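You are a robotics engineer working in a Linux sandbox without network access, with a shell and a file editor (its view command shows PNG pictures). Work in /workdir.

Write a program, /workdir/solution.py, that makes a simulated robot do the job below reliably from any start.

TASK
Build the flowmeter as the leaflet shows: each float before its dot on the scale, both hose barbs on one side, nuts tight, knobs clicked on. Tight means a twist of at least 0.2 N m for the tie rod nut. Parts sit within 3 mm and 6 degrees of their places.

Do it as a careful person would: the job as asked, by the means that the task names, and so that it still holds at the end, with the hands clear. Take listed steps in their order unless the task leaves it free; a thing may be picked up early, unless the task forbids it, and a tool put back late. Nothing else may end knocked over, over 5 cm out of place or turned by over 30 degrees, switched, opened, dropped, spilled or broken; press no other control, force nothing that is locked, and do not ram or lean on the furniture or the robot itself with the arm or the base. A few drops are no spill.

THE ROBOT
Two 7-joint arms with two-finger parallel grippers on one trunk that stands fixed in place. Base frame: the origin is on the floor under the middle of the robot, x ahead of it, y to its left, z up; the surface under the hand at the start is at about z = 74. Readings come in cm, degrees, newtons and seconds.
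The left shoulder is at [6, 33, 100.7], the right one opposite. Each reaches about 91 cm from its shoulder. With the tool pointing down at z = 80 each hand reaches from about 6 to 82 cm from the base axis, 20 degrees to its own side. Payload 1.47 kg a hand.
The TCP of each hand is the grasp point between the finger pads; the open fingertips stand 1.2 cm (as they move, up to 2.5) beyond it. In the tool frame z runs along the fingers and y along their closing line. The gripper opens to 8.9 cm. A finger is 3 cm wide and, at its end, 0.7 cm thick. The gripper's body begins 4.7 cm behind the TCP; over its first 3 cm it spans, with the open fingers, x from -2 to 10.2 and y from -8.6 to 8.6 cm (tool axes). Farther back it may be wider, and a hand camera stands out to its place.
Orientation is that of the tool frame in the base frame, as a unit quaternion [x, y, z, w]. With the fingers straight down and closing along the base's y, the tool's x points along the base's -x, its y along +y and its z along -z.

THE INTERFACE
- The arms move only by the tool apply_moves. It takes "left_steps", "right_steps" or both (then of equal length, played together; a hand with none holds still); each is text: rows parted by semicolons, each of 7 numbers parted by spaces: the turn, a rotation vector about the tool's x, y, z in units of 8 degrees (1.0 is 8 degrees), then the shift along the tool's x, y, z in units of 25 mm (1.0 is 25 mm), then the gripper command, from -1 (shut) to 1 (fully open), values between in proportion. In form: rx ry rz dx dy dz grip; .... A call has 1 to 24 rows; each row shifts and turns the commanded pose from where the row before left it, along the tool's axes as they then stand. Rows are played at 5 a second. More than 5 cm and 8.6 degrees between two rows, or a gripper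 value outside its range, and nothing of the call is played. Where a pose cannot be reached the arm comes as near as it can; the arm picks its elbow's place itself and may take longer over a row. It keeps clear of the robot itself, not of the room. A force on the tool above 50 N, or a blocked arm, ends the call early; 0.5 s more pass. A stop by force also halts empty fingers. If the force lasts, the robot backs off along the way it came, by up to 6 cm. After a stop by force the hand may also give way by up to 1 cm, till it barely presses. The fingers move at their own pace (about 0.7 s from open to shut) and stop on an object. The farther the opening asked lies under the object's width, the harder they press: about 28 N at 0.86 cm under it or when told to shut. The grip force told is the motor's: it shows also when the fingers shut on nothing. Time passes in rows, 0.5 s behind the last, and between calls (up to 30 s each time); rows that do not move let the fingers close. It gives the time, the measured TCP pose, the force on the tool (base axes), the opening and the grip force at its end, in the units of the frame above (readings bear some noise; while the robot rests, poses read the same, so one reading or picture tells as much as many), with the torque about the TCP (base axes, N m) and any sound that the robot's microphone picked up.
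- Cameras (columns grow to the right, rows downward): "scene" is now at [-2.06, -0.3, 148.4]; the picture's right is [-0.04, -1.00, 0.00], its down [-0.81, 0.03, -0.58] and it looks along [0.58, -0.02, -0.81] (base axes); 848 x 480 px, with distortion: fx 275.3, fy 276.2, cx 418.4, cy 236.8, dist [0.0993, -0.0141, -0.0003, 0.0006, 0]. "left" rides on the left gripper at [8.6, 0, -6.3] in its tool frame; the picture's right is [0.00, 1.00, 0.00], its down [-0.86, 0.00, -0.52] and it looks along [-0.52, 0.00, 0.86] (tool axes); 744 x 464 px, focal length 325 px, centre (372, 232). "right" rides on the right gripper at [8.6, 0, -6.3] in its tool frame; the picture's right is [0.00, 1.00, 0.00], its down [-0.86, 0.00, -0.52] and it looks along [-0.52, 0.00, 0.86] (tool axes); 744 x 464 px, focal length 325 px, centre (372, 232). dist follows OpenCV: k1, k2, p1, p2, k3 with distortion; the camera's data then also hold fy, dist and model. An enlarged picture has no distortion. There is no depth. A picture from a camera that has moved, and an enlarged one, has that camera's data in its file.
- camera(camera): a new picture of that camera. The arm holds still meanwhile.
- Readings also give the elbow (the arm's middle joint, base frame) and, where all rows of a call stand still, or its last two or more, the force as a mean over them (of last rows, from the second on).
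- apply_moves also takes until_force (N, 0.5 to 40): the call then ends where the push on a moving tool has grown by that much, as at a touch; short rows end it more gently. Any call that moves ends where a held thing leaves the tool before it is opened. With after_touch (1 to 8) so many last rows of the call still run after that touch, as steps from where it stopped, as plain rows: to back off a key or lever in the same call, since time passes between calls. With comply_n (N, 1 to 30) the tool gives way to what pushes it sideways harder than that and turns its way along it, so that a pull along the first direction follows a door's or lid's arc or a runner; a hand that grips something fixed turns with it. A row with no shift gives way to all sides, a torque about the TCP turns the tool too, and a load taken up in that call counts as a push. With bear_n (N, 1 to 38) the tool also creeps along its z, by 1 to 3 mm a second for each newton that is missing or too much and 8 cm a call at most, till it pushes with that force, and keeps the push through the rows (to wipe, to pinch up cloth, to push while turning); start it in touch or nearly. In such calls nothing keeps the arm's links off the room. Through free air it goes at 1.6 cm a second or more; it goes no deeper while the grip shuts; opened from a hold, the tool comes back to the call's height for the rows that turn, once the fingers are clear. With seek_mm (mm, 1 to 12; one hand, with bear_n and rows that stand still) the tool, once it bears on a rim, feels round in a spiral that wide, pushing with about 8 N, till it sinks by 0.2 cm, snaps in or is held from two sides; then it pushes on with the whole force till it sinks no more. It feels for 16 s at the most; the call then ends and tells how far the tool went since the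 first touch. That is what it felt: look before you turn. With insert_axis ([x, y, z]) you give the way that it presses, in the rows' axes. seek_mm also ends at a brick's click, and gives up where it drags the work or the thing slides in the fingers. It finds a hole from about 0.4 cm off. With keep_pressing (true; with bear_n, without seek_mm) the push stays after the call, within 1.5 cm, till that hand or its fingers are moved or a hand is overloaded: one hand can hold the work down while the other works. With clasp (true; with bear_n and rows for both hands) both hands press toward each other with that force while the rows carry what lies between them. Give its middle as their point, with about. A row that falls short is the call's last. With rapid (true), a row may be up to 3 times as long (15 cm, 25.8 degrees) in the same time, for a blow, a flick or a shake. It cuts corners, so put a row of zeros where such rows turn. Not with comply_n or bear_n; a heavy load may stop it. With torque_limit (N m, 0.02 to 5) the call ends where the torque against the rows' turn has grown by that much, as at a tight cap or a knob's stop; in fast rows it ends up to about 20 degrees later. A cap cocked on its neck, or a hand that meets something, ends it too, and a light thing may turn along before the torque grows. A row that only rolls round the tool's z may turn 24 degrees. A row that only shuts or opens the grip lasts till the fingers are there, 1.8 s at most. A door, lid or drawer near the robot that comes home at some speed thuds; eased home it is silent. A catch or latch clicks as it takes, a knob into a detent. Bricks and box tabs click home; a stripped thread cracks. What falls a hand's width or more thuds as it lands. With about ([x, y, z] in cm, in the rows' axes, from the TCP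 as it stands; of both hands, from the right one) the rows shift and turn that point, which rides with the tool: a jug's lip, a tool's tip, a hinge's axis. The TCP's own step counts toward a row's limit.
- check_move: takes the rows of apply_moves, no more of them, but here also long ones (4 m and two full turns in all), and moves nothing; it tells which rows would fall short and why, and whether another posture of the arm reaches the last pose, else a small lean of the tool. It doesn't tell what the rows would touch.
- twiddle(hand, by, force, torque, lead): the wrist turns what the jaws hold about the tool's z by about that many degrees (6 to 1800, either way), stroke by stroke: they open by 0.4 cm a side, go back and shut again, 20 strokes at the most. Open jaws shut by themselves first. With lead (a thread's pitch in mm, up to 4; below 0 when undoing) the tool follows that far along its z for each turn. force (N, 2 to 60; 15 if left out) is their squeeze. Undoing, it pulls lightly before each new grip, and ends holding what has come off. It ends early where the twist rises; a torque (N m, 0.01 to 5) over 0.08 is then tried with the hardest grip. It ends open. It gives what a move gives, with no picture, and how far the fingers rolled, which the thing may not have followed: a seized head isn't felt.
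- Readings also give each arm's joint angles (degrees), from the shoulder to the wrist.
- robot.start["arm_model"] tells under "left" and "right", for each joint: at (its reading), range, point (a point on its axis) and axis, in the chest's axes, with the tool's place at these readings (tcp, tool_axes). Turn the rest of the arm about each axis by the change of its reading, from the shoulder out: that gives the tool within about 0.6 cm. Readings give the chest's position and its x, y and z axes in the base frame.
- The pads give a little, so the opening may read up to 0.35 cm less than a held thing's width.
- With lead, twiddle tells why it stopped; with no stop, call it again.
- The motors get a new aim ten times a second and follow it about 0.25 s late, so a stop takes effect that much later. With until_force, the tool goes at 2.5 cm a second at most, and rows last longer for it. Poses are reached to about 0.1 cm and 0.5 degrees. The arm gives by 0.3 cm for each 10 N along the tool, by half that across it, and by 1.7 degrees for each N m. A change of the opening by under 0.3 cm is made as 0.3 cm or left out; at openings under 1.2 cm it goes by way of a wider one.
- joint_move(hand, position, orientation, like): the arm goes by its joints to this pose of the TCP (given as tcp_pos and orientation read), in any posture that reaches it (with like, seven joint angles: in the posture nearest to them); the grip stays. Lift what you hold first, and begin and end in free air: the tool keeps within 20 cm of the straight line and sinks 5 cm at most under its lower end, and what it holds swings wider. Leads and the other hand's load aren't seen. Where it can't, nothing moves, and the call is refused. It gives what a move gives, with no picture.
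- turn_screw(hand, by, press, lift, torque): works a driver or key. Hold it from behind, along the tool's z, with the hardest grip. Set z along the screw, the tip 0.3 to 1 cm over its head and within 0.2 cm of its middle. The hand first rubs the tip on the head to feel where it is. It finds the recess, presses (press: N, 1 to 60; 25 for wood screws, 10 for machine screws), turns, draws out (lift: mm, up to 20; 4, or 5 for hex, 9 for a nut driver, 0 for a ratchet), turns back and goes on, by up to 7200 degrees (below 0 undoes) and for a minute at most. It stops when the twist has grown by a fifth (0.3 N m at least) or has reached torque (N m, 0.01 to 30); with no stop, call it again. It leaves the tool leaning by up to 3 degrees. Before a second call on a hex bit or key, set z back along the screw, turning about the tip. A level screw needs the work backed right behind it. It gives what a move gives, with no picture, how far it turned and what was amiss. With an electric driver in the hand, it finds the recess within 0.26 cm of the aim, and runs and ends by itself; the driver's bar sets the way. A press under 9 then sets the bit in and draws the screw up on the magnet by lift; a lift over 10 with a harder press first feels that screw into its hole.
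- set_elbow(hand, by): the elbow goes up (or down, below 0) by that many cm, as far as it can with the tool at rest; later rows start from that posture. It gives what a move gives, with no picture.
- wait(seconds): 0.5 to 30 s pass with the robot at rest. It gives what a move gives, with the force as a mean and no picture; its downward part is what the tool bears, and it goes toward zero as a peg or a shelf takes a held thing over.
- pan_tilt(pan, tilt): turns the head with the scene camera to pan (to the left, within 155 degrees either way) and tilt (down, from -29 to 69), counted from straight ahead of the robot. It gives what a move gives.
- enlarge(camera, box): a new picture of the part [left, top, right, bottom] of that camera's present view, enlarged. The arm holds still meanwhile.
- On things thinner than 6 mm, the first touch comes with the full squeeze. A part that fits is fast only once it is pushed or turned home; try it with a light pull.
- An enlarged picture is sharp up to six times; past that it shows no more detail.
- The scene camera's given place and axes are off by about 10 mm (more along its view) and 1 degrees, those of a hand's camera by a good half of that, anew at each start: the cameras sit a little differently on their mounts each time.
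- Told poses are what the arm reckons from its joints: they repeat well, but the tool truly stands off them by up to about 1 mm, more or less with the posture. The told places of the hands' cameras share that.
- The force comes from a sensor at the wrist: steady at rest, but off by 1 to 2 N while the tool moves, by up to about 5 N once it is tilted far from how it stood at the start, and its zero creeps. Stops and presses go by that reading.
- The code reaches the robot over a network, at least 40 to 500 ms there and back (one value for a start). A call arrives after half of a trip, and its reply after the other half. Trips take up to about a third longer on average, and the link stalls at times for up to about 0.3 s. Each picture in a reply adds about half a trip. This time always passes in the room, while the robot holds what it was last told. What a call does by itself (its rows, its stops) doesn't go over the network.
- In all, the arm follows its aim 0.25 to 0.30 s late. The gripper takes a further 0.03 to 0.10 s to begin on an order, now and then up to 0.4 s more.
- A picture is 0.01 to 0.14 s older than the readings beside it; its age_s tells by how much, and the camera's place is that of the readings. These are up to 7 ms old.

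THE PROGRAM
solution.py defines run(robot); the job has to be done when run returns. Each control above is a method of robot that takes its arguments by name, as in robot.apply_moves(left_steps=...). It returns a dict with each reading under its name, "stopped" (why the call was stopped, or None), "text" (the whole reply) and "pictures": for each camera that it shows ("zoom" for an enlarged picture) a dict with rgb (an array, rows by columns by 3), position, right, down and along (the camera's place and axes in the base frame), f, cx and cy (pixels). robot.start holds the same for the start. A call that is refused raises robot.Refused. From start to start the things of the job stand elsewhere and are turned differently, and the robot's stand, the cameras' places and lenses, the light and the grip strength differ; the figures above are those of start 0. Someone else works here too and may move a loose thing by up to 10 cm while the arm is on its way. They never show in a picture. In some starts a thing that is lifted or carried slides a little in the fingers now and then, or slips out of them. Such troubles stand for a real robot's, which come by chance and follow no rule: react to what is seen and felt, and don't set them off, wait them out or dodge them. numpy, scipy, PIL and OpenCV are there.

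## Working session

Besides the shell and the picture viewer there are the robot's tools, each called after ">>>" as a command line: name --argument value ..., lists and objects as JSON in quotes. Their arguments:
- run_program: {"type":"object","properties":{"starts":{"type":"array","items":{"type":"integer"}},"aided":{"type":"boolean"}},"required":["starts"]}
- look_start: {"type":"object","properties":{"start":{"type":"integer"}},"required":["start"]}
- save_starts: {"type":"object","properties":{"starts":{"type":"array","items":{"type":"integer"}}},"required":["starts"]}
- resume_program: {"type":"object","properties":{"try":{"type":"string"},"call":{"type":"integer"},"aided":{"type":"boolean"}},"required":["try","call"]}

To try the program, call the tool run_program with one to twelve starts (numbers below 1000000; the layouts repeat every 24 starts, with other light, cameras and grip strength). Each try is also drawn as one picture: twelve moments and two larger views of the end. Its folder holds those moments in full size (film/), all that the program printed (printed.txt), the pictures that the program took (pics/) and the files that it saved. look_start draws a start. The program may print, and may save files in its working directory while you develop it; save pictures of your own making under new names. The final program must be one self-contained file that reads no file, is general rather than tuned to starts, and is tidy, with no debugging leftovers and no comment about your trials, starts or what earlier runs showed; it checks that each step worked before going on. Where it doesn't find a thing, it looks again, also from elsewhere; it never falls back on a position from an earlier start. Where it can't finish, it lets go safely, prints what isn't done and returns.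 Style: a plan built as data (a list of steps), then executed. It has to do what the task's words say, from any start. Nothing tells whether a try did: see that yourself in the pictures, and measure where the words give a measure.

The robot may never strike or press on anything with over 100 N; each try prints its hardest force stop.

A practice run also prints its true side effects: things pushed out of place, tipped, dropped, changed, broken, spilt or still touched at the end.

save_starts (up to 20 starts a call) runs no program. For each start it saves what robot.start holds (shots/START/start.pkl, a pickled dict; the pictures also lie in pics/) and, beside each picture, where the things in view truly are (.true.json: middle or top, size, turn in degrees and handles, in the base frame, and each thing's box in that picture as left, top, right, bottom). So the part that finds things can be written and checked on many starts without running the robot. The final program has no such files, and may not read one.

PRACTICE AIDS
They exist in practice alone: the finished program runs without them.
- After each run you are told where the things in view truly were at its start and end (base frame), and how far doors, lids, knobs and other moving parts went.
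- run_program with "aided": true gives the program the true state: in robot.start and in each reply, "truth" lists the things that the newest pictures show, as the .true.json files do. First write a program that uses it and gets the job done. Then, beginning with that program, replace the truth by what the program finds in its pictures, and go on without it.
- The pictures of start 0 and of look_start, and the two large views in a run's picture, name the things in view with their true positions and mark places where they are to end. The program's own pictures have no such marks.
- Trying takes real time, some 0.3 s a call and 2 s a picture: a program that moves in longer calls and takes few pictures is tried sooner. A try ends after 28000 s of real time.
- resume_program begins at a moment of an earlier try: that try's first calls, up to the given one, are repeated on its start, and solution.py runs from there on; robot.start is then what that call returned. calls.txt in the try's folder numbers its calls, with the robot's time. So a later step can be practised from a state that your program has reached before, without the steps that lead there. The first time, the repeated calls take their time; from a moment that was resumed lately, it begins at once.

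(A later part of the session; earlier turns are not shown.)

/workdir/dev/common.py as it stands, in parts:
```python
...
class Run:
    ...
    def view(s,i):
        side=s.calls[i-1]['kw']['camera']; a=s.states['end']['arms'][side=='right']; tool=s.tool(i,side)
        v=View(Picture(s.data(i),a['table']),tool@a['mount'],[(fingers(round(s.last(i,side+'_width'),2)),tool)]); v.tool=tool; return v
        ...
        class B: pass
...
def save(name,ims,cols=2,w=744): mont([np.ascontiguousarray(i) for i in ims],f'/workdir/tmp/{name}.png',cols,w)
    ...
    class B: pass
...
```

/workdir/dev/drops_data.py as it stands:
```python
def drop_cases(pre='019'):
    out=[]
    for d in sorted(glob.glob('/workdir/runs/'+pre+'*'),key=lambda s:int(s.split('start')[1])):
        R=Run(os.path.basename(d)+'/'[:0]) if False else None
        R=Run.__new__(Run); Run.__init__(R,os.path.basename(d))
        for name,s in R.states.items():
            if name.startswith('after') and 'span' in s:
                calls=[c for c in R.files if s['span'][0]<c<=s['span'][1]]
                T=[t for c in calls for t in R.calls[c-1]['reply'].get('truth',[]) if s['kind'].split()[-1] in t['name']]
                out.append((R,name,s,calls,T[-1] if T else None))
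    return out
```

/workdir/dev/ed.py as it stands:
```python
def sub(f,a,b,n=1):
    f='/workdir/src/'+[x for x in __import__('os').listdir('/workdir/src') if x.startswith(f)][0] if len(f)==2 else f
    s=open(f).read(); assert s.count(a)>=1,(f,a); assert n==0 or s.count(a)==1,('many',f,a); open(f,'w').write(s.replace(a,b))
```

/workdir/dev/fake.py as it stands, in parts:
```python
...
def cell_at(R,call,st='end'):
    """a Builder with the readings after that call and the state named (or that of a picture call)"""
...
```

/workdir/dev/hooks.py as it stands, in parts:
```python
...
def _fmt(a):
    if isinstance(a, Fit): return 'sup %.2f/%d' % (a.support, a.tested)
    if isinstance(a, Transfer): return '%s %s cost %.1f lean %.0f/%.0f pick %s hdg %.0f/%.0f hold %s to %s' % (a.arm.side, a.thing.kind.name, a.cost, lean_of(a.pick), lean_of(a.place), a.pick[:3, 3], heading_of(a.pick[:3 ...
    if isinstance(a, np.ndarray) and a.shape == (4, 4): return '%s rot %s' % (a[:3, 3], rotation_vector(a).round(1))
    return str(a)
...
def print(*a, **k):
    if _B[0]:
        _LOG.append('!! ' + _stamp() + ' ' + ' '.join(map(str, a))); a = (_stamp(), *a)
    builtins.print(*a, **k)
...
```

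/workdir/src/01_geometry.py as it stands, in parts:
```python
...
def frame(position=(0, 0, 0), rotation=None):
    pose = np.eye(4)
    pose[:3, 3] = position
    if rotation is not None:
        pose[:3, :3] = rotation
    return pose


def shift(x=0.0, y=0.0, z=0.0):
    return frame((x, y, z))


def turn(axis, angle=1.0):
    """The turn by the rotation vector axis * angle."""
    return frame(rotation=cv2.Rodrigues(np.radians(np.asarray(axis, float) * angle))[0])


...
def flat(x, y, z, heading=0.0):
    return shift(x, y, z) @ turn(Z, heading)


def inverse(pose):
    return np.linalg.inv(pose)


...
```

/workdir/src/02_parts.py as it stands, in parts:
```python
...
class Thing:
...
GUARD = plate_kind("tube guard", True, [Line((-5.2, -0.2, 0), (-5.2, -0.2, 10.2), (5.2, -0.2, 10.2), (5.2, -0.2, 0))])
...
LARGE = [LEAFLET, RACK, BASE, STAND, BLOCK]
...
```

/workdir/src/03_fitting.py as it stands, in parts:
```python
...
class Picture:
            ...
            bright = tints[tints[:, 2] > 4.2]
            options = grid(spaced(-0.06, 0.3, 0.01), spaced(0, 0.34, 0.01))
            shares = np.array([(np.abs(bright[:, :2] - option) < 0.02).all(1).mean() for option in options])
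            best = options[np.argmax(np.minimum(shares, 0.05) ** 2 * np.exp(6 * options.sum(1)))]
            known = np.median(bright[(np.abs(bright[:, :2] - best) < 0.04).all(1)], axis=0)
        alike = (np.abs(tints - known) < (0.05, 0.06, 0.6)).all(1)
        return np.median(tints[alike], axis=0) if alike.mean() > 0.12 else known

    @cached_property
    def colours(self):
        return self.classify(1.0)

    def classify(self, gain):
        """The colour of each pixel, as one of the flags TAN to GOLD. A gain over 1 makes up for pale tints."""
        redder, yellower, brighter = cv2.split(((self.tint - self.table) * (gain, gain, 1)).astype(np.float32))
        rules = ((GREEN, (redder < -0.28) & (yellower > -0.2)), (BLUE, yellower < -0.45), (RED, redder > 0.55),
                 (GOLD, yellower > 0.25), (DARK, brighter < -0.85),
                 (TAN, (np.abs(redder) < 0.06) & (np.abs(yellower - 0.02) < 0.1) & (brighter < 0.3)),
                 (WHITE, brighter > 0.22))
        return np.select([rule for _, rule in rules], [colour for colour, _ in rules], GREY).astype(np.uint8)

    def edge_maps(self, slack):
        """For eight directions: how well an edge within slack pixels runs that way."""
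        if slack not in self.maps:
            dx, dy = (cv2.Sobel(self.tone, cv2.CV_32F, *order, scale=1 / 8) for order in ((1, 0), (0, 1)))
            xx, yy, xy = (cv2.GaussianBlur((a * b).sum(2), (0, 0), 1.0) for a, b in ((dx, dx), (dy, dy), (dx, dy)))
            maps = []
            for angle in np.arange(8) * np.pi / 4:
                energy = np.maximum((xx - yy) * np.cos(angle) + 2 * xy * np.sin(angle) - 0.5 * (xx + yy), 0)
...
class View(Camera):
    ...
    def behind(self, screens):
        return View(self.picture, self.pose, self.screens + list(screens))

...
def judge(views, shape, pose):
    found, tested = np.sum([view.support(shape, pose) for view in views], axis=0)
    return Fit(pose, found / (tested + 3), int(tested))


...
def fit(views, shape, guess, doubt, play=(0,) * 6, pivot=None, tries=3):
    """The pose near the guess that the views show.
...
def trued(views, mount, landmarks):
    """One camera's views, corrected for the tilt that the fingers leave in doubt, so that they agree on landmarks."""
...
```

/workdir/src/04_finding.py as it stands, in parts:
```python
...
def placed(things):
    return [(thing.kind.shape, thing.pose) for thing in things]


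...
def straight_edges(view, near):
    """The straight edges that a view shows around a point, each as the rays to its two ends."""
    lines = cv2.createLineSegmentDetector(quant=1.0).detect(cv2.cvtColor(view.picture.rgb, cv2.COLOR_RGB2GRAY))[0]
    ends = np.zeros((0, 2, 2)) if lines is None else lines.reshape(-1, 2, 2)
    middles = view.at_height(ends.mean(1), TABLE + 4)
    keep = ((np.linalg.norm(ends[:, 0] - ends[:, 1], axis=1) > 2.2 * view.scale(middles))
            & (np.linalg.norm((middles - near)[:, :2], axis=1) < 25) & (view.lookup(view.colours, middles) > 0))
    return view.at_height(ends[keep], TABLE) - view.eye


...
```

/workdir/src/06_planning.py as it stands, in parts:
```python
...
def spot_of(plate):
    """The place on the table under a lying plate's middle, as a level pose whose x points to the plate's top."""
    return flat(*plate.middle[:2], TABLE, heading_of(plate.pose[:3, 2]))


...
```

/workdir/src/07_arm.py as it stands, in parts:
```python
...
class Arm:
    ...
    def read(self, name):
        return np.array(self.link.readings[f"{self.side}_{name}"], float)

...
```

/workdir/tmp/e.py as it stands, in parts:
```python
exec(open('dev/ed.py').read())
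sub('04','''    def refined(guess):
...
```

```bash
cd /workdir; ls -ld --time-style=full-iso runs/02[789]* runs/03*; for r in 028 029 030; do cut -c1-200 runs/$r*/log.txt | grep -v 'tumbled\|stops so far\|locate\|trued'; done
```

```text
drwxr-xr-x 4 agent agent 4096 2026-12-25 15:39:17.733068168 +0000 runs/027_start106
drwxr-xr-x 4 agent agent 4096 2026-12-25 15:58:11.761109616 +0000 runs/028_start96
drwxr-xr-x 4 agent agent 4096 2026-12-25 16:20:56.053159479 +0000 runs/029_start102
drwxr-xr-x 4 agent agent 4096 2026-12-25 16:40:06.505201528 +0000 runs/030_start111
drwxr-xr-x 4 agent agent 4096 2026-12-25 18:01:34.121380166 +0000 runs/031_start109
== scale plate  call 0  t 429 cpu 1
   [7 439s] trace scale plate sup 0.95/457 [45.8  -8.02 79.33] (0, 66) TRUTH [([45.8, -8.0, 79.3], 0)]
   [9 451s] trace scale plate sup 0.94/584 [45.84 -8.02 79.3 ] (0, 66) TRUTH [([45.8, -8.0, 79.3], 0)]
   [10 466s] plan right scale plate cost 3.0 lean 0/0 pick [45.08 -9.73 85.03] hdg -114/-82 hold [-1.9   0.   11.02] to [51.2  -5.71 87.27]
   [17 476s] grip scale plate 0.4 25.8 [-0.3 -0.6  0.1]
   [18 479s] route 99 [np.float64(15.5), np.float64(17.1), np.float64(16.8)]
   [21 482s] refit base sup 0.86/2118 [-0.12  0.06 -0.03] rot [ 0.1  0.6 -0. ]
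   [23 493s]   square [ 1.22  0.55 -0.02] [ 0.1 -0.3  0. ]
   [30 505s]   lead-in [-0.06  0.02 -0.37] -1.0 [-0.7  0.7 -0.1] [ 0.23  0.03 -0.04]
   [32 512s]   felt [ 0.06 -0.11  0.08] [-0.3  1.   0.6]
   [36 520s] refit base sup 0.85/2166 [ 0.07 -0.06 -0.01] rot [-0.2 -0.4  0.1]
   [37 520s] verify scale plate sup 0.95/114 [-0.05  0.01 -0.07] rot [-0.  -0.1 -0.1]
!! [37 520s] The flowmeter is built.
!! [37 520s] END cpu 28
== scale plate  call 0  t 395 cpu 1
   [7 405s] trace scale plate sup 0.89/353 [ 48.81 -10.44  82.25] (9, 114) TRUTH [([48.9, -10.5, 82.2], 9)]
   [9 416s] trace scale plate sup 0.88/512 [ 48.8  -10.44  82.21] (9, 113) TRUTH [([48.9, -10.5, 82.2], 9)]
   [9 416s] drag scale plate right 0.0 [ 50.19 -12.78  90.48] rot [178.5  23.5  -0. ] [ 45.34 -15.58  90.48] rot [178.5  23.5  -0. ]
!! [13 447s] scale plate: there was no way to take the scale plate as it lay
   [20 465s] trace scale plate sup 0.92/343 [ 48.87 -10.49  82.15] (8, 113) TRUTH [([48.9, -10.5, 82.2], 9)]
   [22 477s] trace scale plate sup 0.93/445 [ 48.86 -10.49  82.16] (8, 113) TRUTH [([48.9, -10.5, 82.2], 9)]
   [22 477s] drag scale plate left 0.0 [ 49.77 -13.09  90.43] rot [-46.6 173.9   0. ] [ 44.93 -15.89  90.43] rot [-46.6 173.9   0. ]
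!! [29 520s] scale plate: there was no way to take the scale plate as it lay
   [38 542s] trace scale plate sup 0.94/231 [ 48.54 -10.69  82.14] (8, 113) TRUTH [([48.6, -10.7, 82.2], 8)]
   [40 557s] trace scale plate sup 0.95/382 [ 48.58 -10.69  82.2 ] (8, 113) TRUTH [([48.6, -10.7, 82.2], 8)]
   [40 557s] drag scale plate right 0.0 [ 49.59 -13.04  90.4 ] rot [-109.6  142.8    0. ] [ 44.74 -15.84  90.4 ] rot [-109.6  142.8    0. ]
!! [44 592s] scale plate: there was no way to take the scale plate as it lay
   [50 604s] trace scale plate sup 0.95/340 [ 48.42 -10.84  82.1 ] (8, 113) TRUTH [([48.4, -10.8, 82.2], 8)]
   [52 616s] trace scale plate sup 0.86/478 [ 48.42 -10.83  82.08] (8, 113) TRUTH [([48.4, -10.8, 82.2], 8)]
   [53 630s] plan right scale plate cost 6.0 lean 2/8 pick [47.39 -9.   87.6 ] hdg -67/-67 hold [ 2.77  0.   10.78] to [48.08 -9.46 87.23]
   [57 638s] grip scale plate 0.4 25.4 [-0.3 -0.4  0.4]
   [61 642s] refit base sup 0.82/2255 [-0.02 -0.04  0.08] rot [-0.1 -0.   0. ]
   [64 654s]   square [-1.32  0.51 -0.16] [ 0.  -0.3  0.3]
   [70 664s]   lead-in [-0.04  0.06 -0.53] 1.0 [ 0.6 -2.  -0.2] [-0.1  -0.11  0.  ]
   [72 670s]   felt [-0.    0.01 -0.02] [ 0.3 -1.   0.5]
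   [76 677s] refit base sup 0.80/1289 [-0.02 -0.03 -0.03] rot [-0.1  0.3  0.1]
   [77 677s] verify scale plate sup 0.94/150 [ 0.05 -0.01 -0.02] rot [ 0.   0.3 -0.1]
!! [77 677s] The flowmeter is built.
!! [77 677s] END cpu 107
== scale plate  call 0  t 413 cpu 1
   [7 423s] trace scale plate sup 0.96/354 [ 46.86 -22.37  74.25] (90, -149) TRUTH [([46.8, -22.3, 74.2], 90)]
   [9 435s] trace scale plate sup 0.97/475 [ 46.88 -22.38  74.25] (90, -149) TRUTH [([46.8, -22.3, 74.2], 90)]
   [11 450s] brink [ 22.11 -56.22  74.  ] rot [  -0.    -0.  -178.3] [ 21.61 -56.24  74.  ] rot [  -0.    -0.  -178.3]
   [11 450s] drag scale plate right 7.0 [ 47.39 -23.24  76.27] rot [-173.9   46.6    0. ] [ 37.54 -28.26  76.27] rot [-164.9   72.1    0. ]
   [19 476s] slid sup 0.90/167 [ 0.22 -1.15  0.  ] rot [0. 0. 2.] TRUTH [([38.2, -26.7, 74.2], 90)]
   [19 476s] drag scale plate left 7.0 [ 38.4  -27.35  76.2 ] rot [148.4 -85.7  19.5] [ 28.66 -33.27  76.2 ] rot [158.5 -68.9  20.9]
   [29 515s] slid sup 0.96/172 [0.12 0.19 0.  ] rot [ 0.   0.  -2.6] TRUTH [([28.4, -32.8, 74.2], 90)]
   [29 515s] drag scale plate right 7.0 [ 29.19 -33.76  76.2 ] rot [-175.   23.   23.] [ 29.45 -42.81  76.2 ] rot [172.9  32.1 -22.8]
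   [40 550s] slid sup 0.89/219 [ 0.38 -0.69  0.  ] rot [ 0.   0.  -5.5] TRUTH [([28.0, -41.9, 74.2], 90)]
   [40 550s] drag scale plate right 7.0 [ 29.18 -42.69  76.2 ] rot [-148.4   85.7   19.5] [ 28.83 -51.74  76.2 ] rot [-169.3   43.7   22.3]
   [48 574s] slid sup 0.74/182 [-0.38  0.17  0.  ] rot [ 0.  0. -1.] TRUTH [([27.5, -51.5, 74.2], 90)]
   [48 574s] drag scale plate right 7.0 [ 28.77 -51.71  76.27] rot [-173.9   46.6    0. ] [ 23.11 -56.19  76.27] rot [-175.8   38.8    0. ]
   [55 594s] slid sup 0.89/165 [-0.07  0.07  0.  ] rot [0. 0. 0.] TRUTH [([22.0, -56.2, 74.2], 90)]
   [56 601s] plan right scale plate cost 12.1 lean 45/8 pick [ 19.74 -58.43  82.01] hdg -83/166 hold [-0.6  -0.   11.23] to [33.4  -5.09 87.25]
   [61 615s] grip scale plate 0.48 26.4 [-0.5  1.2  1.2]
   [62 617s] route 99 [np.float64(9.9), np.float64(25.6), np.float64(16.8)]
   [67 631s] refit base sup 0.81/1987 [0.43 0.3  0.04] rot [ 0.4 -1.5  0.2]
   [70 640s]   square [-1.27  0.47  1.21] [-0.6  0.4  1. ]
   [76 651s]   lead-in [ 0.21  0.04 -0.51] 1.0 [0.1 0.3 0.2] [-0.11 -0.19  0.  ]
   [78 658s]   felt [-0.16  0.08  0.09] [0.  0.  0.7]
   [83 666s] refit base sup 0.79/1382 [ 0.06 -0.14  0.02] rot [-0.5 -0.1 -0. ]
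   [84 666s] verify scale plate sup 0.87/142 [ 0.07  0.   -0.  ] rot [0. 0. 0.]
!! [84 666s] The flowmeter is built.
!! [84 666s] END cpu 29
```

```bash
cd /workdir && cut -c1-200 runs/031*/log.txt | grep -v 'tumbled\|stops so far\|locate\|trued' | head -150
```

```text
== tube guard  call 0  t 334 cpu 1
   [7 344s] trace tube guard sup 0.68/670 [47.8   1.24 74.68] (98, -152) TRUTH [([47.9, 1.3, 74.9], 97)]
   [10 358s] trace tube guard sup 0.68/932 [47.86  1.17 74.63] (80, -153) TRUTH [([47.9, 1.3, 74.9], 97)]
   [13 371s] trace tube guard sup 0.74/881 [47.9   1.1  74.33] (85, -152) TRUTH [([47.9, 1.3, 74.9], 97)]
   [16 386s] trace tube guard sup 0.74/952 [47.9   1.1  74.39] (95, -152) TRUTH [([47.9, 1.3, 74.9], 97)]
   [19 403s] trace tube guard sup 0.71/964 [47.88  1.13 74.54] (97, -152) TRUTH [([47.9, 1.3, 74.9], 97)]
   [19 403s] drag tube guard right 0.0 [47.88  1.13 77.26] rot [155.9  90.   -0. ] [50.68  5.98 77.26] rot [155.9  90.   -0. ]
!! [23 431s] tube guard: there was no way to take the tube guard as it lay
   [32 453s] trace tube guard sup 0.60/869 [51.13 -1.91 80.6 ] (146, -157) TRUTH [([50.2, 5.2, 74.2], 90)]
   [34 466s] trace tube guard sup 0.47/722 [33.35 24.38 77.94] (89, 178) TRUTH [([50.2, 5.2, 74.2], 90)]
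   [37 483s] trace tube guard sup 0.55/1164 [40.17  2.28 78.8 ] (90, 177) TRUTH [([50.2, 5.2, 74.2], 90)]
   [40 504s] trace tube guard sup 0.60/917 [71.83  7.62 79.02] (123, -120) TRUTH [([50.2, 5.2, 74.2], 90)]
   [42 520s] trace tube guard sup 0.57/1109 [72.72  2.93 78.08] (139, -89) TRUTH [([50.2, 5.2, 74.2], 90)]
   [68 611s] crossing 0.22924892785305653 [ 78.82 -15.18  78.36]
   [72 620s] crossing 0.0 [ 76.47 -17.27  75.86]
   [76 631s] crossing 0.484961645344165 [ 54.03 -35.14  73.75]
   [79 635s] crossing 0.821410029268433 [ 54.11 -35.03  74.65]
   [80 635s] fallen nut (np.float64(0.57), 179) (np.float64(0.5), 176) (np.float64(0.97), 1) (np.float64(0.97), 1) (np.float64(0.49), 180) (np.float64(0.49), 180) (np.float64(1.01), 0) (np.float64(1.0
   [80 635s] study nut sup 1.02/465 [ 54.26 -35.2   74.72] 0 
   [89 664s] trace tube guard sup 0.74/491 [50.48 12.18 79.16] (158, 174) TRUTH [([50.2, 5.2, 74.2], 90)]
   [91 674s] trace tube guard sup 0.52/849 [52.29 -1.89 82.35] (168, -158) TRUTH [([50.2, 5.2, 74.2], 90)]
   [94 692s] trace tube guard sup 0.50/1260 [51.68 -1.36 81.14] (1, -158) TRUTH [([50.2, 5.2, 74.2], 90)]
   [96 710s] trace tube guard sup 0.59/1143 [52.35 -1.18 80.51] (178, -158) TRUTH [([50.2, 5.2, 74.2], 90)]
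   [98 725s] trace tube guard sup 0.56/1456 [52.9  -2.66 84.05] (6, -159) TRUTH [([50.2, 5.2, 74.2], 90)]
!! [114 778s] tube guard: no tube guard is to be found
   [123 799s] trace tube guard sup 0.57/796 [52.62 -1.24 82.8 ] (160, -158) TRUTH [([50.2, 5.2, 74.2], 90)]
   [125 813s] trace tube guard sup 0.48/1214 [52.17 -0.5  81.96] (6, -159) TRUTH [([50.2, 5.2, 74.2], 90)]
   [127 826s] trace tube guard sup 0.49/1375 [52.36 -2.08 82.96] (13, -158) TRUTH [([50.2, 5.2, 74.2], 90)]
   [129 847s] trace tube guard sup 0.52/963 [32.93 23.78 78.02] (146, -91) TRUTH [([50.2, 5.2, 74.2], 90)]
   [131 872s] trace tube guard sup 0.44/1035 [33.34 23.49 78.63] (89, 179) TRUTH [([50.2, 5.2, 74.2], 90)]
   [161 964s] trace tube guard sup 0.57/688 [71.13 -0.4  80.65] (109, -142) TRUTH [([50.2, 5.2, 74.2], 90)]
   [164 980s] trace tube guard sup 0.64/470 [56.04 -3.58 82.27] (180, -170) TRUTH [([50.2, 5.2, 74.2], 90)]
   [166 994s] trace tube guard sup 0.52/1256 [54.21 -3.18 83.46] (170, -158) TRUTH [([50.2, 5.2, 74.2], 90)]
   [169 1011s] trace tube guard sup 0.47/1292 [54.35 -3.36 83.41] (172, -158) TRUTH [([50.2, 5.2, 74.2], 90)]
   [171 1029s] trace tube guard sup 0.57/846 [78.4  17.81 79.14] (151, -88) TRUTH [([50.2, 5.2, 74.2], 90)]
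!! [188 1078s] tube guard: no tube guard is to be found
   [198 1104s] trace tube guard sup 0.54/541 [34.96 12.31 78.94] (89, 178) TRUTH [([50.2, 5.2, 74.2], 90)]
   [200 1112s] trace tube guard sup 0.41/898 [34.96  1.3  77.54] (90, -180) TRUTH [([50.2, 5.2, 74.2], 90)]
   [202 1123s] trace tube guard sup 0.50/1007 [48.35 12.62 80.13] (140, -173) TRUTH [([50.2, 5.2, 74.2], 90)]
   [204 1134s] trace tube guard sup 0.60/938 [43.82 12.94 80.34] (163, 176) TRUTH [([50.2, 5.2, 74.2], 90)]
   [206 1144s] trace tube guard sup 0.55/1076 [44.18 12.95 80.21] (163, 175) TRUTH [([50.2, 5.2, 74.2], 90)]
   [213 1174s] crossing 0.0 [ 80.   -21.08  76.  ]
   [217 1188s] crossing 0.551870478805386 [ 54.3  -34.91  74.14]
   [221 1196s] crossing 0.8144607359808731 [ 54.3  -35.24  74.84]
   [222 1196s] fallen nut (np.float64(0.6), 180) (np.float64(0.59), 179) (np.float64(0.95), 1) (np.float64(0.95), 1) (np.float64(0.52), 180) (np.float64(0.52), 180) (np.float64(1.01), 0) (np.float64(1
   [222 1196s] study nut sup 1.01/470 [ 54.23 -35.18  74.63] 0 
   [222 1196s] drag tube guard left 0.0 [60.48 19.24 87.69] rot [-180.    0.    0.] [66.08 19.24 87.69] rot [-180.    0.    0.]
!! [227 1220s] tube guard: there was no way to take the tube guard as it lay
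   [233 1229s] trace tube guard sup 0.71/516 [75.16 15.43 79.77] (18, -86) TRUTH [([50.2, 5.2, 74.2], 90)]
   [236 1240s] trace tube guard sup 0.57/545 [78.61 17.68 79.27] (145, -89) TRUTH [([50.2, 5.2, 74.2], 90)]
   [238 1253s] trace tube guard sup 0.61/1055 [78.93 17.74 80.16] (30, -88) TRUTH [([50.2, 5.2, 74.2], 90)]
   [240 1268s] trace tube guard sup 0.86/194 [83.93 17.51 86.7 ] (30, -93) TRUTH [([50.2, 5.2, 74.2], 90)]
   [243 1291s] trace tube guard sup 0.45/1074 [83.22 17.26 87.56] (150, -78) TRUTH [([50.2, 5.2, 74.2], 90)]
   [265 1370s] crossing 0.3379757068359353 [69.64 22.72 75.48]
   [268 1375s] crossing 0.42421520056707496 [69.63 22.66 75.38]
   [269 1375s] fallen nut (np.float64(0.35), 156) (np.float64(0.35), 149) (np.float64(0.33), 26) (np.float64(0.31), 26) (np.float64(0.39), 180) (np.float64(0.4), 180) (np.float64(0.38), 0) (np.float64
   [269 1375s] study nut sup 0.40/718 [69.42 22.38 74.7 ] 180 
   [275 1398s] crossing 0.39681509298050943 [ 35.07 -20.22  74.21]
   [278 1404s] crossing 0.822632334397729 [ 34.85 -20.31  74.91]
   [279 1404s] fallen nut (np.float64(0.59), 179) (np.float64(0.5), 175) (np.float64(0.89), 2) (np.float64(0.89), 2) (np.float64(0.48), 180) (np.float64(0.47), 180) (np.float64(0.91), 0) (np.float64(0
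   [279 1404s] study nut sup 0.91/453 [ 34.78 -20.35  74.81] 0 
   [298 1472s] trace tube guard sup 0.56/684 [78.19 17.63 79.25] (151, -91) TRUTH [([50.2, 5.2, 74.2], 90)]
   [301 1484s] trace tube guard sup 0.56/936 [78.2  17.61 79.4 ] (150, -90) TRUTH [([50.2, 5.2, 74.2], 90)]
   [301 1484s] drag tube guard left 0.0 [79.59 18.97 86.21] rot [151.2 -62.6  40.5] [76.79 23.82 86.21] rot [151.2 -62.6  40.5]
!! [305 1506s] tube guard: there was no way to take the tube guard as it lay
   [311 1519s] trace tube guard sup 0.94/76 [84.51 17.96 86.89] (152, -92) TRUTH [([50.2, 5.2, 74.2], 90)]
   [313 1530s] trace tube guard sup 0.46/723 [79.03 13.34 80.78] (161, -94) TRUTH [([50.2, 5.2, 74.2], 90)]
   [335 1602s] crossing 0.26819616969768845 [69.5  22.64 74.5 ]
   [338 1607s] crossing 0.36019989042922174 [69.69 22.58 75.  ]
   [339 1607s] fallen nut (np.float64(0.37), 157) (np.float64(0.35), 156) (np.float64(0.28), 10) (np.float64(0.28), 19) (np.float64(0.38), 180) (np.float64(0.38), 180) (np.float64(0.36), 0)
   [339 1607s] study nut sup 0.38/744 [69.52 22.93 74.7 ] 180 
   [348 1636s] trace tube guard sup 0.46/848 [79.91 17.99 79.91] (150, -91) TRUTH [([50.2, 5.2, 74.2], 90)]
   [350 1648s] trace tube guard sup 0.49/1058 [79.59 18.08 79.05] (149, -91) TRUTH [([50.2, 5.2, 74.2], 90)]
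   [352 1660s] trace tube guard sup 0.55/1706 [84.41 18.05 87.36] (30, -91) TRUTH [([50.2, 5.2, 74.2], 90)]
   [355 1679s] trace tube guard sup 0.66/744 [84.64 17.22 87.08] (92, -1) TRUTH [([50.2, 5.2, 74.2], 90)]
   [357 1699s] trace tube guard sup 0.46/1469 [84.47 18.03 87.25] (149, -89) TRUTH [([50.2, 5.2, 74.2], 90)]
!! [373 1756s] tube guard: no tube guard is to be found
   [383 1781s] trace tube guard sup 0.71/751 [84.71 17.34 86.96] (91, 179) TRUTH [([50.2, 5.2, 74.2], 90)]
   [385 1796s] trace tube guard sup 0.70/995 [84.7  17.34 86.92] (91, 179) TRUTH [([50.2, 5.2, 74.2], 90)]
   [389 1820s] crossing 0.3109344043392325 [69.69 22.65 74.84]
   [392 1826s] crossing 0.47148649346305005 [69.61 22.64 75.14]
   [393 1826s] fallen nut (np.float64(0.46), 106) (np.float64(0.46), 111) (np.float64(0.53), 90) (np.float64(0.4), 84) (np.float64(0.54), 90) (np.float64(0.53), 90) (np.float64(0.52), 90) (np.float64(
   [393 1826s] study nut sup 0.54/650 [69.58 23.14 75.27] 90 
   [398 1846s] crossing 0.7031537803375337 [ 34.78 -20.55  74.41]
   [401 1851s] crossing 0.8524616623185483 [ 34.75 -20.48  75.11]
   [402 1851s] fallen nut (np.float64(0.5), 176) (np.float64(0.5), 179) (np.float64(0.81), 3) (np.float64(0.79), 1) (np.float64(0.46), 180) (np.float64(0.46), 180) (np.float64(0.81), 0) (np.float64(0.
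   [402 1851s] study nut sup 0.81/458 [ 34.67 -20.39  74.71] 0 
!! [402 1851s] tube guard: there is no way to get at the tube guard
   [437 1951s] crossing 0.0 [ 43.16 -14.53  84.25]
   [451 1996s] crossing 0.5944917360845237 [ 34.96 -20.66  74.5 ]
   [454 2001s] crossing 0.8495110379165396 [ 34.74 -20.53  74.8 ]
   [455 2001s] fallen nut (np.float64(0.57), 179) (np.float64(0.56), 179) (np.float64(0.97), 1) (np.float64(0.97), 1) (np.float64(0.5), 180) (np.float64(0.52), 180) (np.float64(1.02), 0) (np.float64(1
   [455 2001s] study nut sup 1.02/456 [ 34.76 -20.47  74.71] 0 
!! [500 2142s] tube guard: no tube guard is to be found
!! [550 2281s] tube guard: no tube guard is to be found
   [579 2368s] crossing 0.13802976174463266 [69.71 23.07 75.18]
   [583 2376s] crossing 0.21564887633031077 [69.69 22.87 75.08]
   [584 2376s] fallen nut (np.float64(0.47), 122) (np.float64(0.46), 97) (np.float64(0.43), 73) (np.float64(0.56), 88) (np.float64(0.59), 90) (np.float64(0.5), 90) (np.float64(0.54), 90) (np.float64(0
   [584 2376s] study nut sup 0.59/347 [69.19 22.4  75.27] 90 
   [589 2397s] crossing 0.6421920230307366 [ 34.48 -20.61  74.41]
   [592 2403s] crossing 0.6831727378760016 [ 34.49 -20.45  74.71]
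   [593 2403s] fallen nut (np.float64(0.59), 179) (np.float64(0.54), 170) (np.float64(0.92), 0) (np.float64(0.92), 0) (np.float64(0.54), 180) (np.float64(0.53), 180) (np.float64(0.96), 0) (np.float64(
   [593 2403s] study nut sup 0.97/429 [ 34.75 -20.41  74.74] 0 
   [615 2467s] crossing 0.2782255080367556 [34.36 28.91 75.33]
   [618 2472s] crossing 0.2798027641710345 [34.28 28.92 75.23]
   [619 2472s] fallen red float (np.float64(0.96), 0) (np.float64(0.96), 0) (np.float64(0.85), 180) (np.float64(0.85), 180) (np.float64(1.01), 0) (np.float64(1.01), 0) (np.float64(0.9), 180) (np.float
   [619 2472s] study red float sup 1.01/339 [34.18 29.06 75.06] 0 TRUTH [([34.2, 29.1, 75.1], 0)]
!! [639 2524s] tube guard: no tube guard is to be found
!! [689 2659s] tube guard: no tube guard is to be found
!! [756 2858s] tube guard: no tube guard is to be found
!! [758 2866s] Not done: look round, base within reach, seal cup 1, seal cup 2, seal cup 3, flow tube 1, flow tube 2, flow tube 3, float 1, float 2, float 3, float stop 1, float stop 2, float stop 3, 
!! [758 2866s] END cpu 912
```

```bash
cd /workdir && cat > dev/v1.py <<'E'
exec(open('/workdir/dev/fake.py').read())
R=Run('031'); cs=[c for c in R.files if 23<c<=42]; print(cs)
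ims=[]
for c in cs[:6]:
    v=R.view(c); ims.append(v.picture.rgb)
save('a',ims,2,744)
E
python dev/v1.py
```

```text
[28, 30, 32, 34, 37, 40, 42]
```

View /workdir/tmp/a.png

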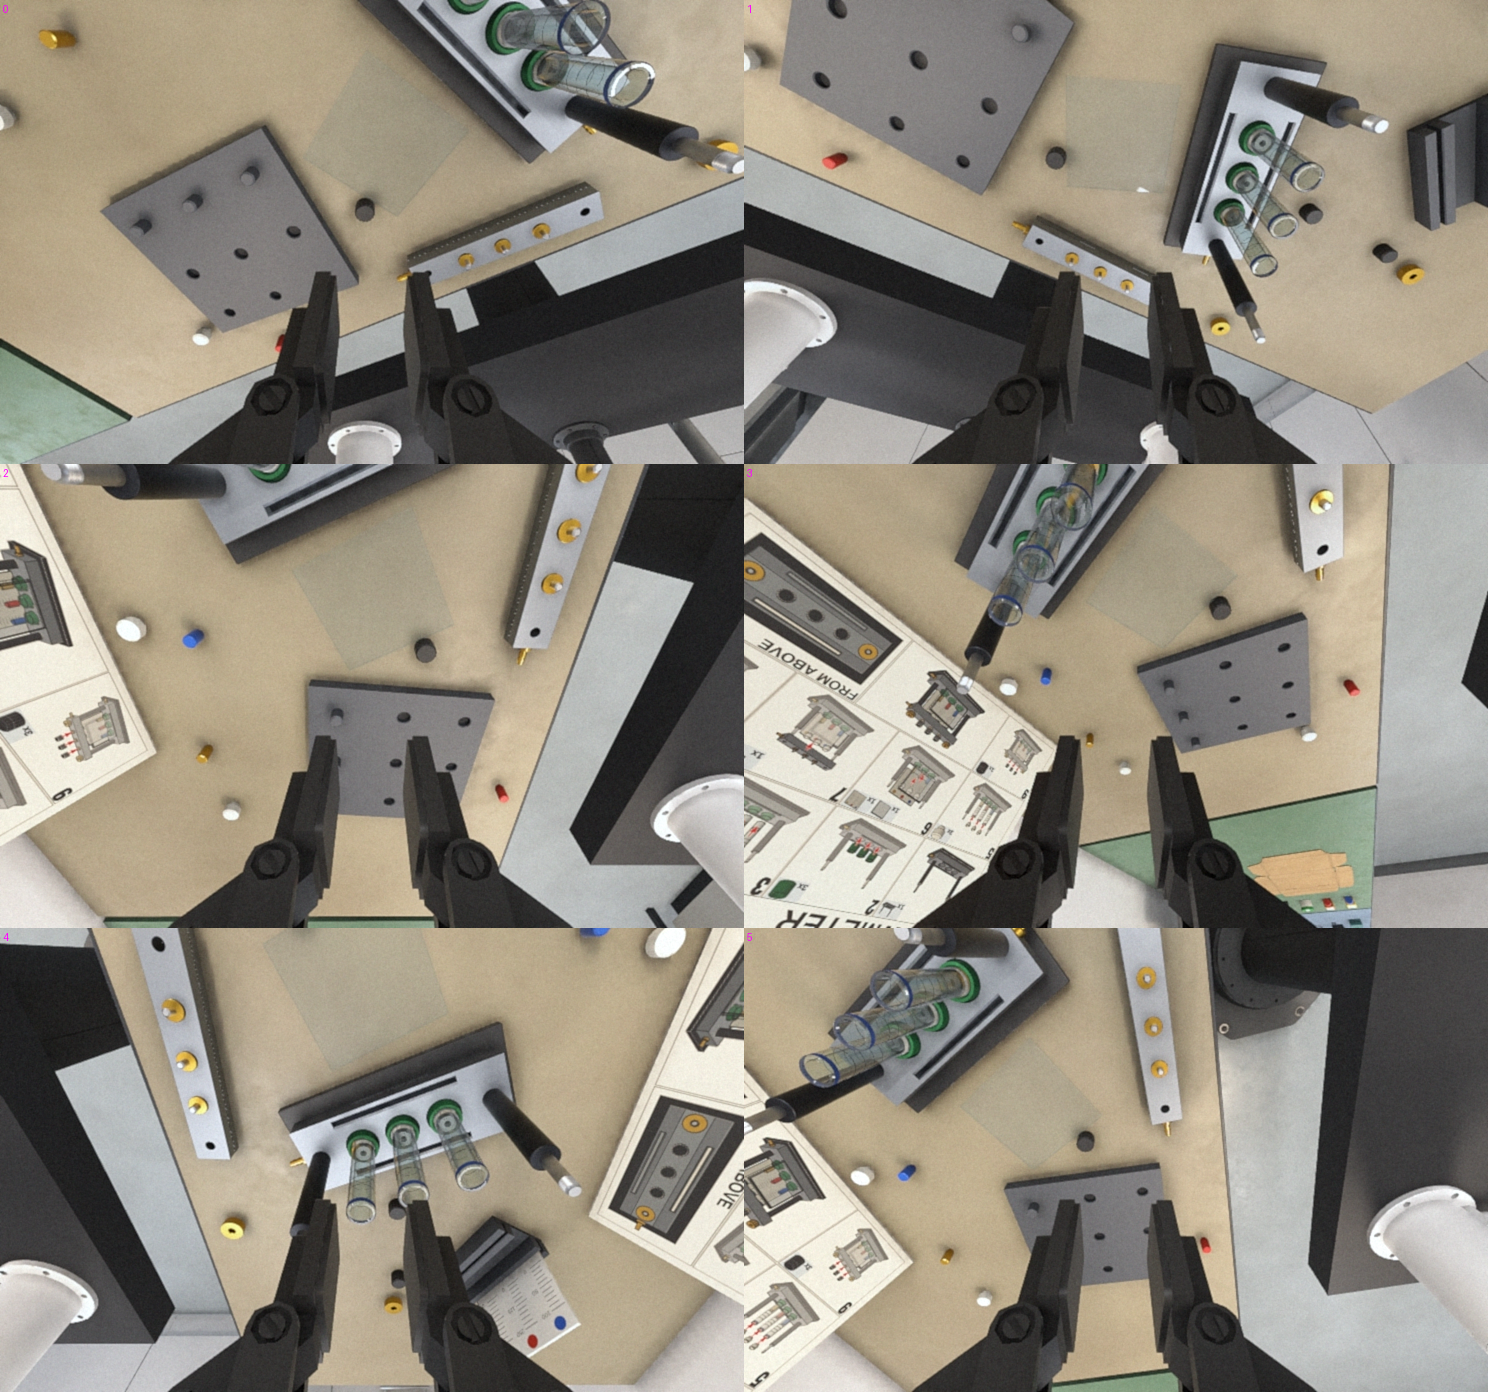

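```bash
cd /workdir && cat > dev/v2.py <<'E'
exec(open('/workdir/dev/fake.py').read()); exec(open('/workdir/dev/drops_data.py').read())
C=drop_cases(); R=Run('031'); S=[(R,30),(R,37),(R,34)]+[(C[k][0],C[k][3][j]) for k,j in ((4,0),(4,2),(11,1),(14,0),(19,1),(22,0),(22,2),(13,0),(15,1),(17,1),(20,1),(23,1))]
ims=[]
for R,c in S:
    v=R.view(c); d=cv2.GaussianBlur(v.picture.tint,(0,0),1.5)-v.picture.table
    f=-(d[...,0]+d[...,1]); im=np.clip(f/0.2,0,1); print(R.dir[-12:],c,v.picture.table)
    ims.append(cv2.applyColorMap((im*255).astype(np.uint8),cv2.COLORMAP_JET)[...,::-1].copy())
save('a',ims,3,600)
E
python dev/v2.py
```

```text
031_start109 30 [0.077 0.149 5.135]
031_start109 37 [0.078 0.159 5.143]
031_start109 34 [0.086 0.176 5.095]
/019_start99 135 [0.06  0.152 5.021]
/019_start99 141 [0.074 0.19  5.162]
019_start103 336 [0.108 0.161 4.98 ]
019_start109 157 [0.026 0.138 5.024]
019_start112 138 [0.075 0.176 5.164]
019_start116 153 [0.064 0.177 4.931]
019_start116 157 [0.064 0.181 4.991]
019_start106 162 [0.094 0.176 5.109]
019_start109 180 [0.024 0.142 5.087]
019_start111 166 [0.018 0.094 5.192]
019_start112 154 [0.075 0.174 5.125]
019_start116 171 [0.063 0.18  5.035]
```

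View /workdir/tmp/a.png

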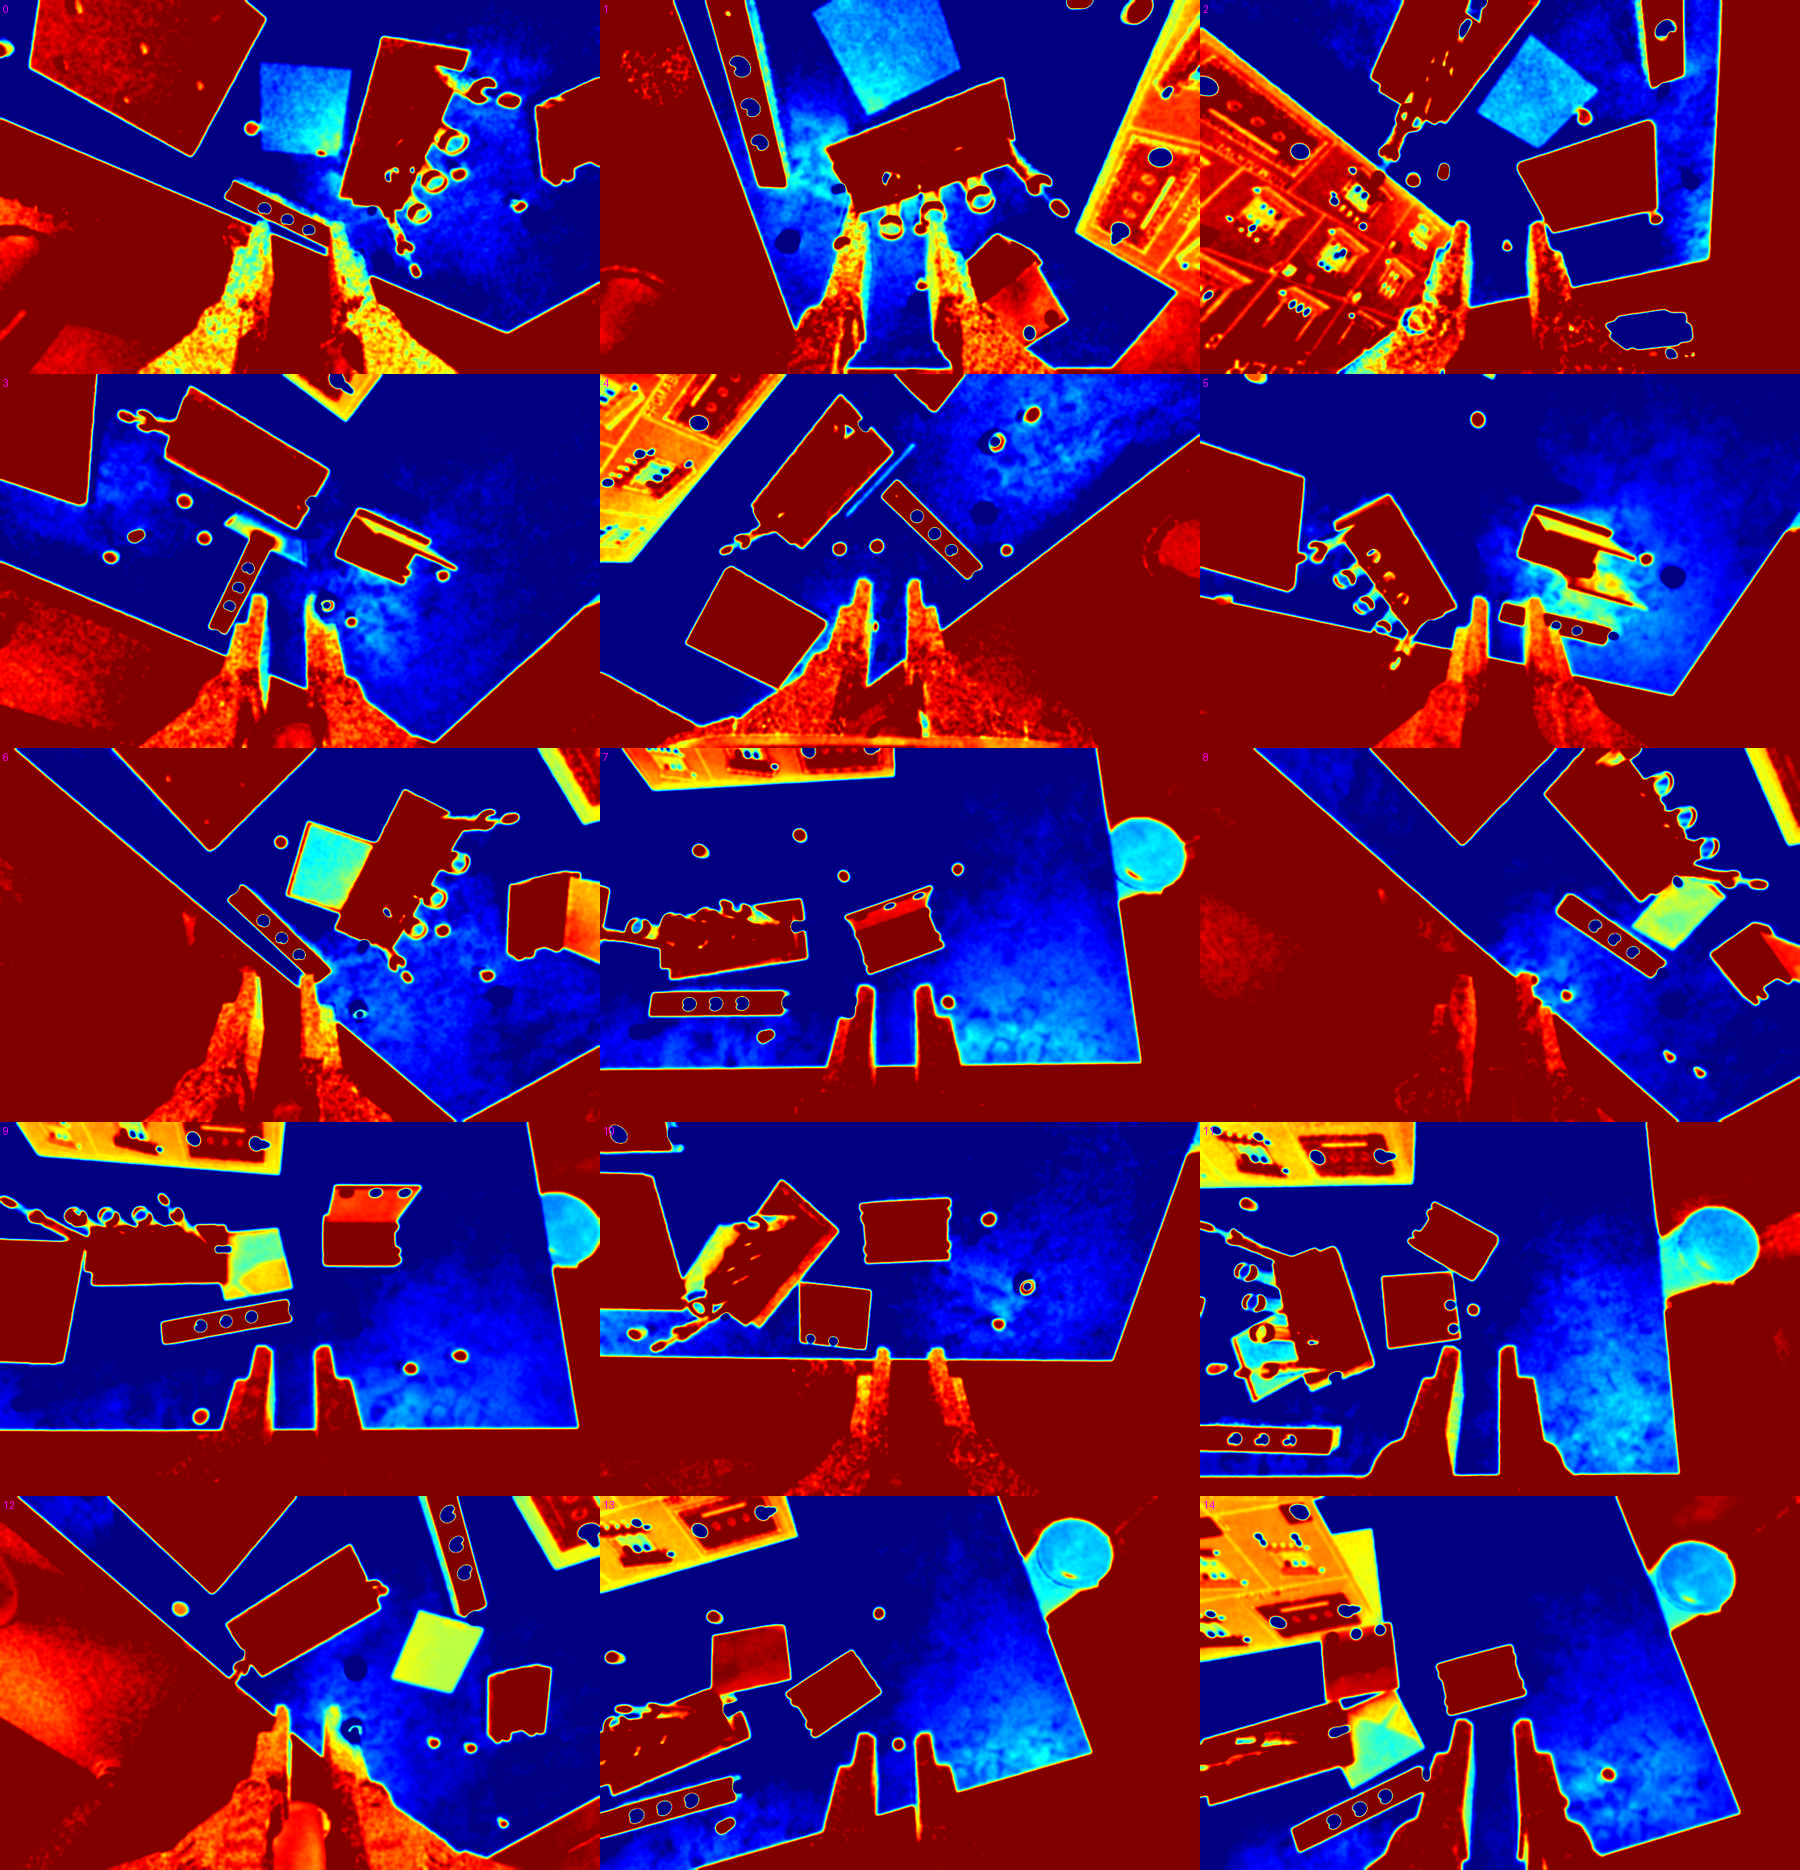

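```bash
cd /workdir && cp -r src old/src_031 && python - <<'E'
exec(open('dev/ed.py').read())
sub('03','''    def classify(self, gain):''','''    @cached_property
    def chill(self):
        """How much less warm than the table each pixel is. Even the clear guard shows by that."""
        return cv2.GaussianBlur((self.table - self.tint)[..., :2].sum(2), (0, 0), 1.0)

    @cached_property
    def lines(self):
        """The straight edges in brightness or in warmth, each as its two ends."""
        images = cv2.cvtColor(self.rgb, cv2.COLOR_RGB2GRAY), np.clip(50 + 700 * self.chill, 0, 130).astype(np.uint8)
        found = [cv2.createLineSegmentDetector(quant=1.0).detect(image)[0] for image in images]
        return np.vstack([np.zeros((0, 1, 4))] + [lines for lines in found if lines is not None]).reshape(-1, 2, 2)

    def classify(self, gain):''')
sub('04','''    lines = cv2.createLineSegmentDetector(quant=1.0).detect(cv2.cvtColor(view.picture.rgb, cv2.COLOR_RGB2GRAY))[0]
    ends = np.zeros((0, 2, 2)) if lines is None else lines.reshape(-1, 2, 2)
    middles''','''    ends = view.picture.lines
    middles''')
E
cat > dev/v3.py <<'E'
exec(open('/workdir/dev/fake.py').read())
R=Run('031'); b=cell_at(R,42,42); B=b.bench; kind=GUARD
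cs=[28,30,32,34,37,40,42]; V=[R.view(c) for c in cs]; print([R.calls[c-1]['kw']['camera'] for c in cs])
near=B.near(np.array([50,5,77.])); V=trued(V,b.arms[R.calls[27]['kw']['camera']=='right'].mount,placed(t for t in near if t.kind in LARGE))
th=Thing(GUARD,flat(50.2,5.2,74.2,-154)@turn(X,90)@frame(-GUARD.shape.middle)); clear=[v.behind(placed(near)) for v in V]
f=fit(clear,kind.shape,th.pose,(.3,.3,.1,1,3,1)); print(_fmt(f),[ _fmt(judge([v],kind.shape,f.pose)) for v in clear])
for v in clear:
    g=fit([v],kind.shape,shift(1.2,-1)@th.pose,(2.5,2.5,0,0,0,15),pivot=spot_of(th)); print(_fmt(g),_fmt(inverse(spot_of(th))@spot_of(Thing(GUARD,g.pose))))
ims=[]
for v in V[:6]:
    im=v.picture.rgb.copy()
    for a,c in v.picture.lines: cv2.line(im,tuple(map(int,a)),tuple(map(int,c)),(255,0,0),1)
    ims.append(im)
save('a',ims,2,744)
E
python dev/v3.py
```

```text
['left', 'left', 'left', 'left', 'left', 'left', 'left']
sup 0.30/1465 ['sup 0.27/249', 'sup 0.29/225', 'sup 0.30/253', 'sup 0.28/230', 'sup 0.37/202', 'sup 0.29/209', 'sup 0.31/97']
sup 0.26/271 [-1.427 -0.031  0.   ] rot [ 0.   0.  -1.3]
sup 0.30/238 [-1.694  0.056  0.   ] rot [ 0.   0.  -3.7]
sup 0.26/272 [-1.473  0.005  0.   ] rot [ 0.   0.  -0.9]
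sup 0.29/243 [-1.544 -0.081  0.   ] rot [ 0.   0.  -4.3]
sup 0.27/205 [-1.868 -0.067  0.   ] rot [0.  0.  0.5]
sup 0.28/225 [-1.336  0.004  0.   ] rot [ 0.   0.  -3.9]
sup 0.55/115 [-1.664 -0.186  0.   ] rot [ 0.  0. -4.]
```

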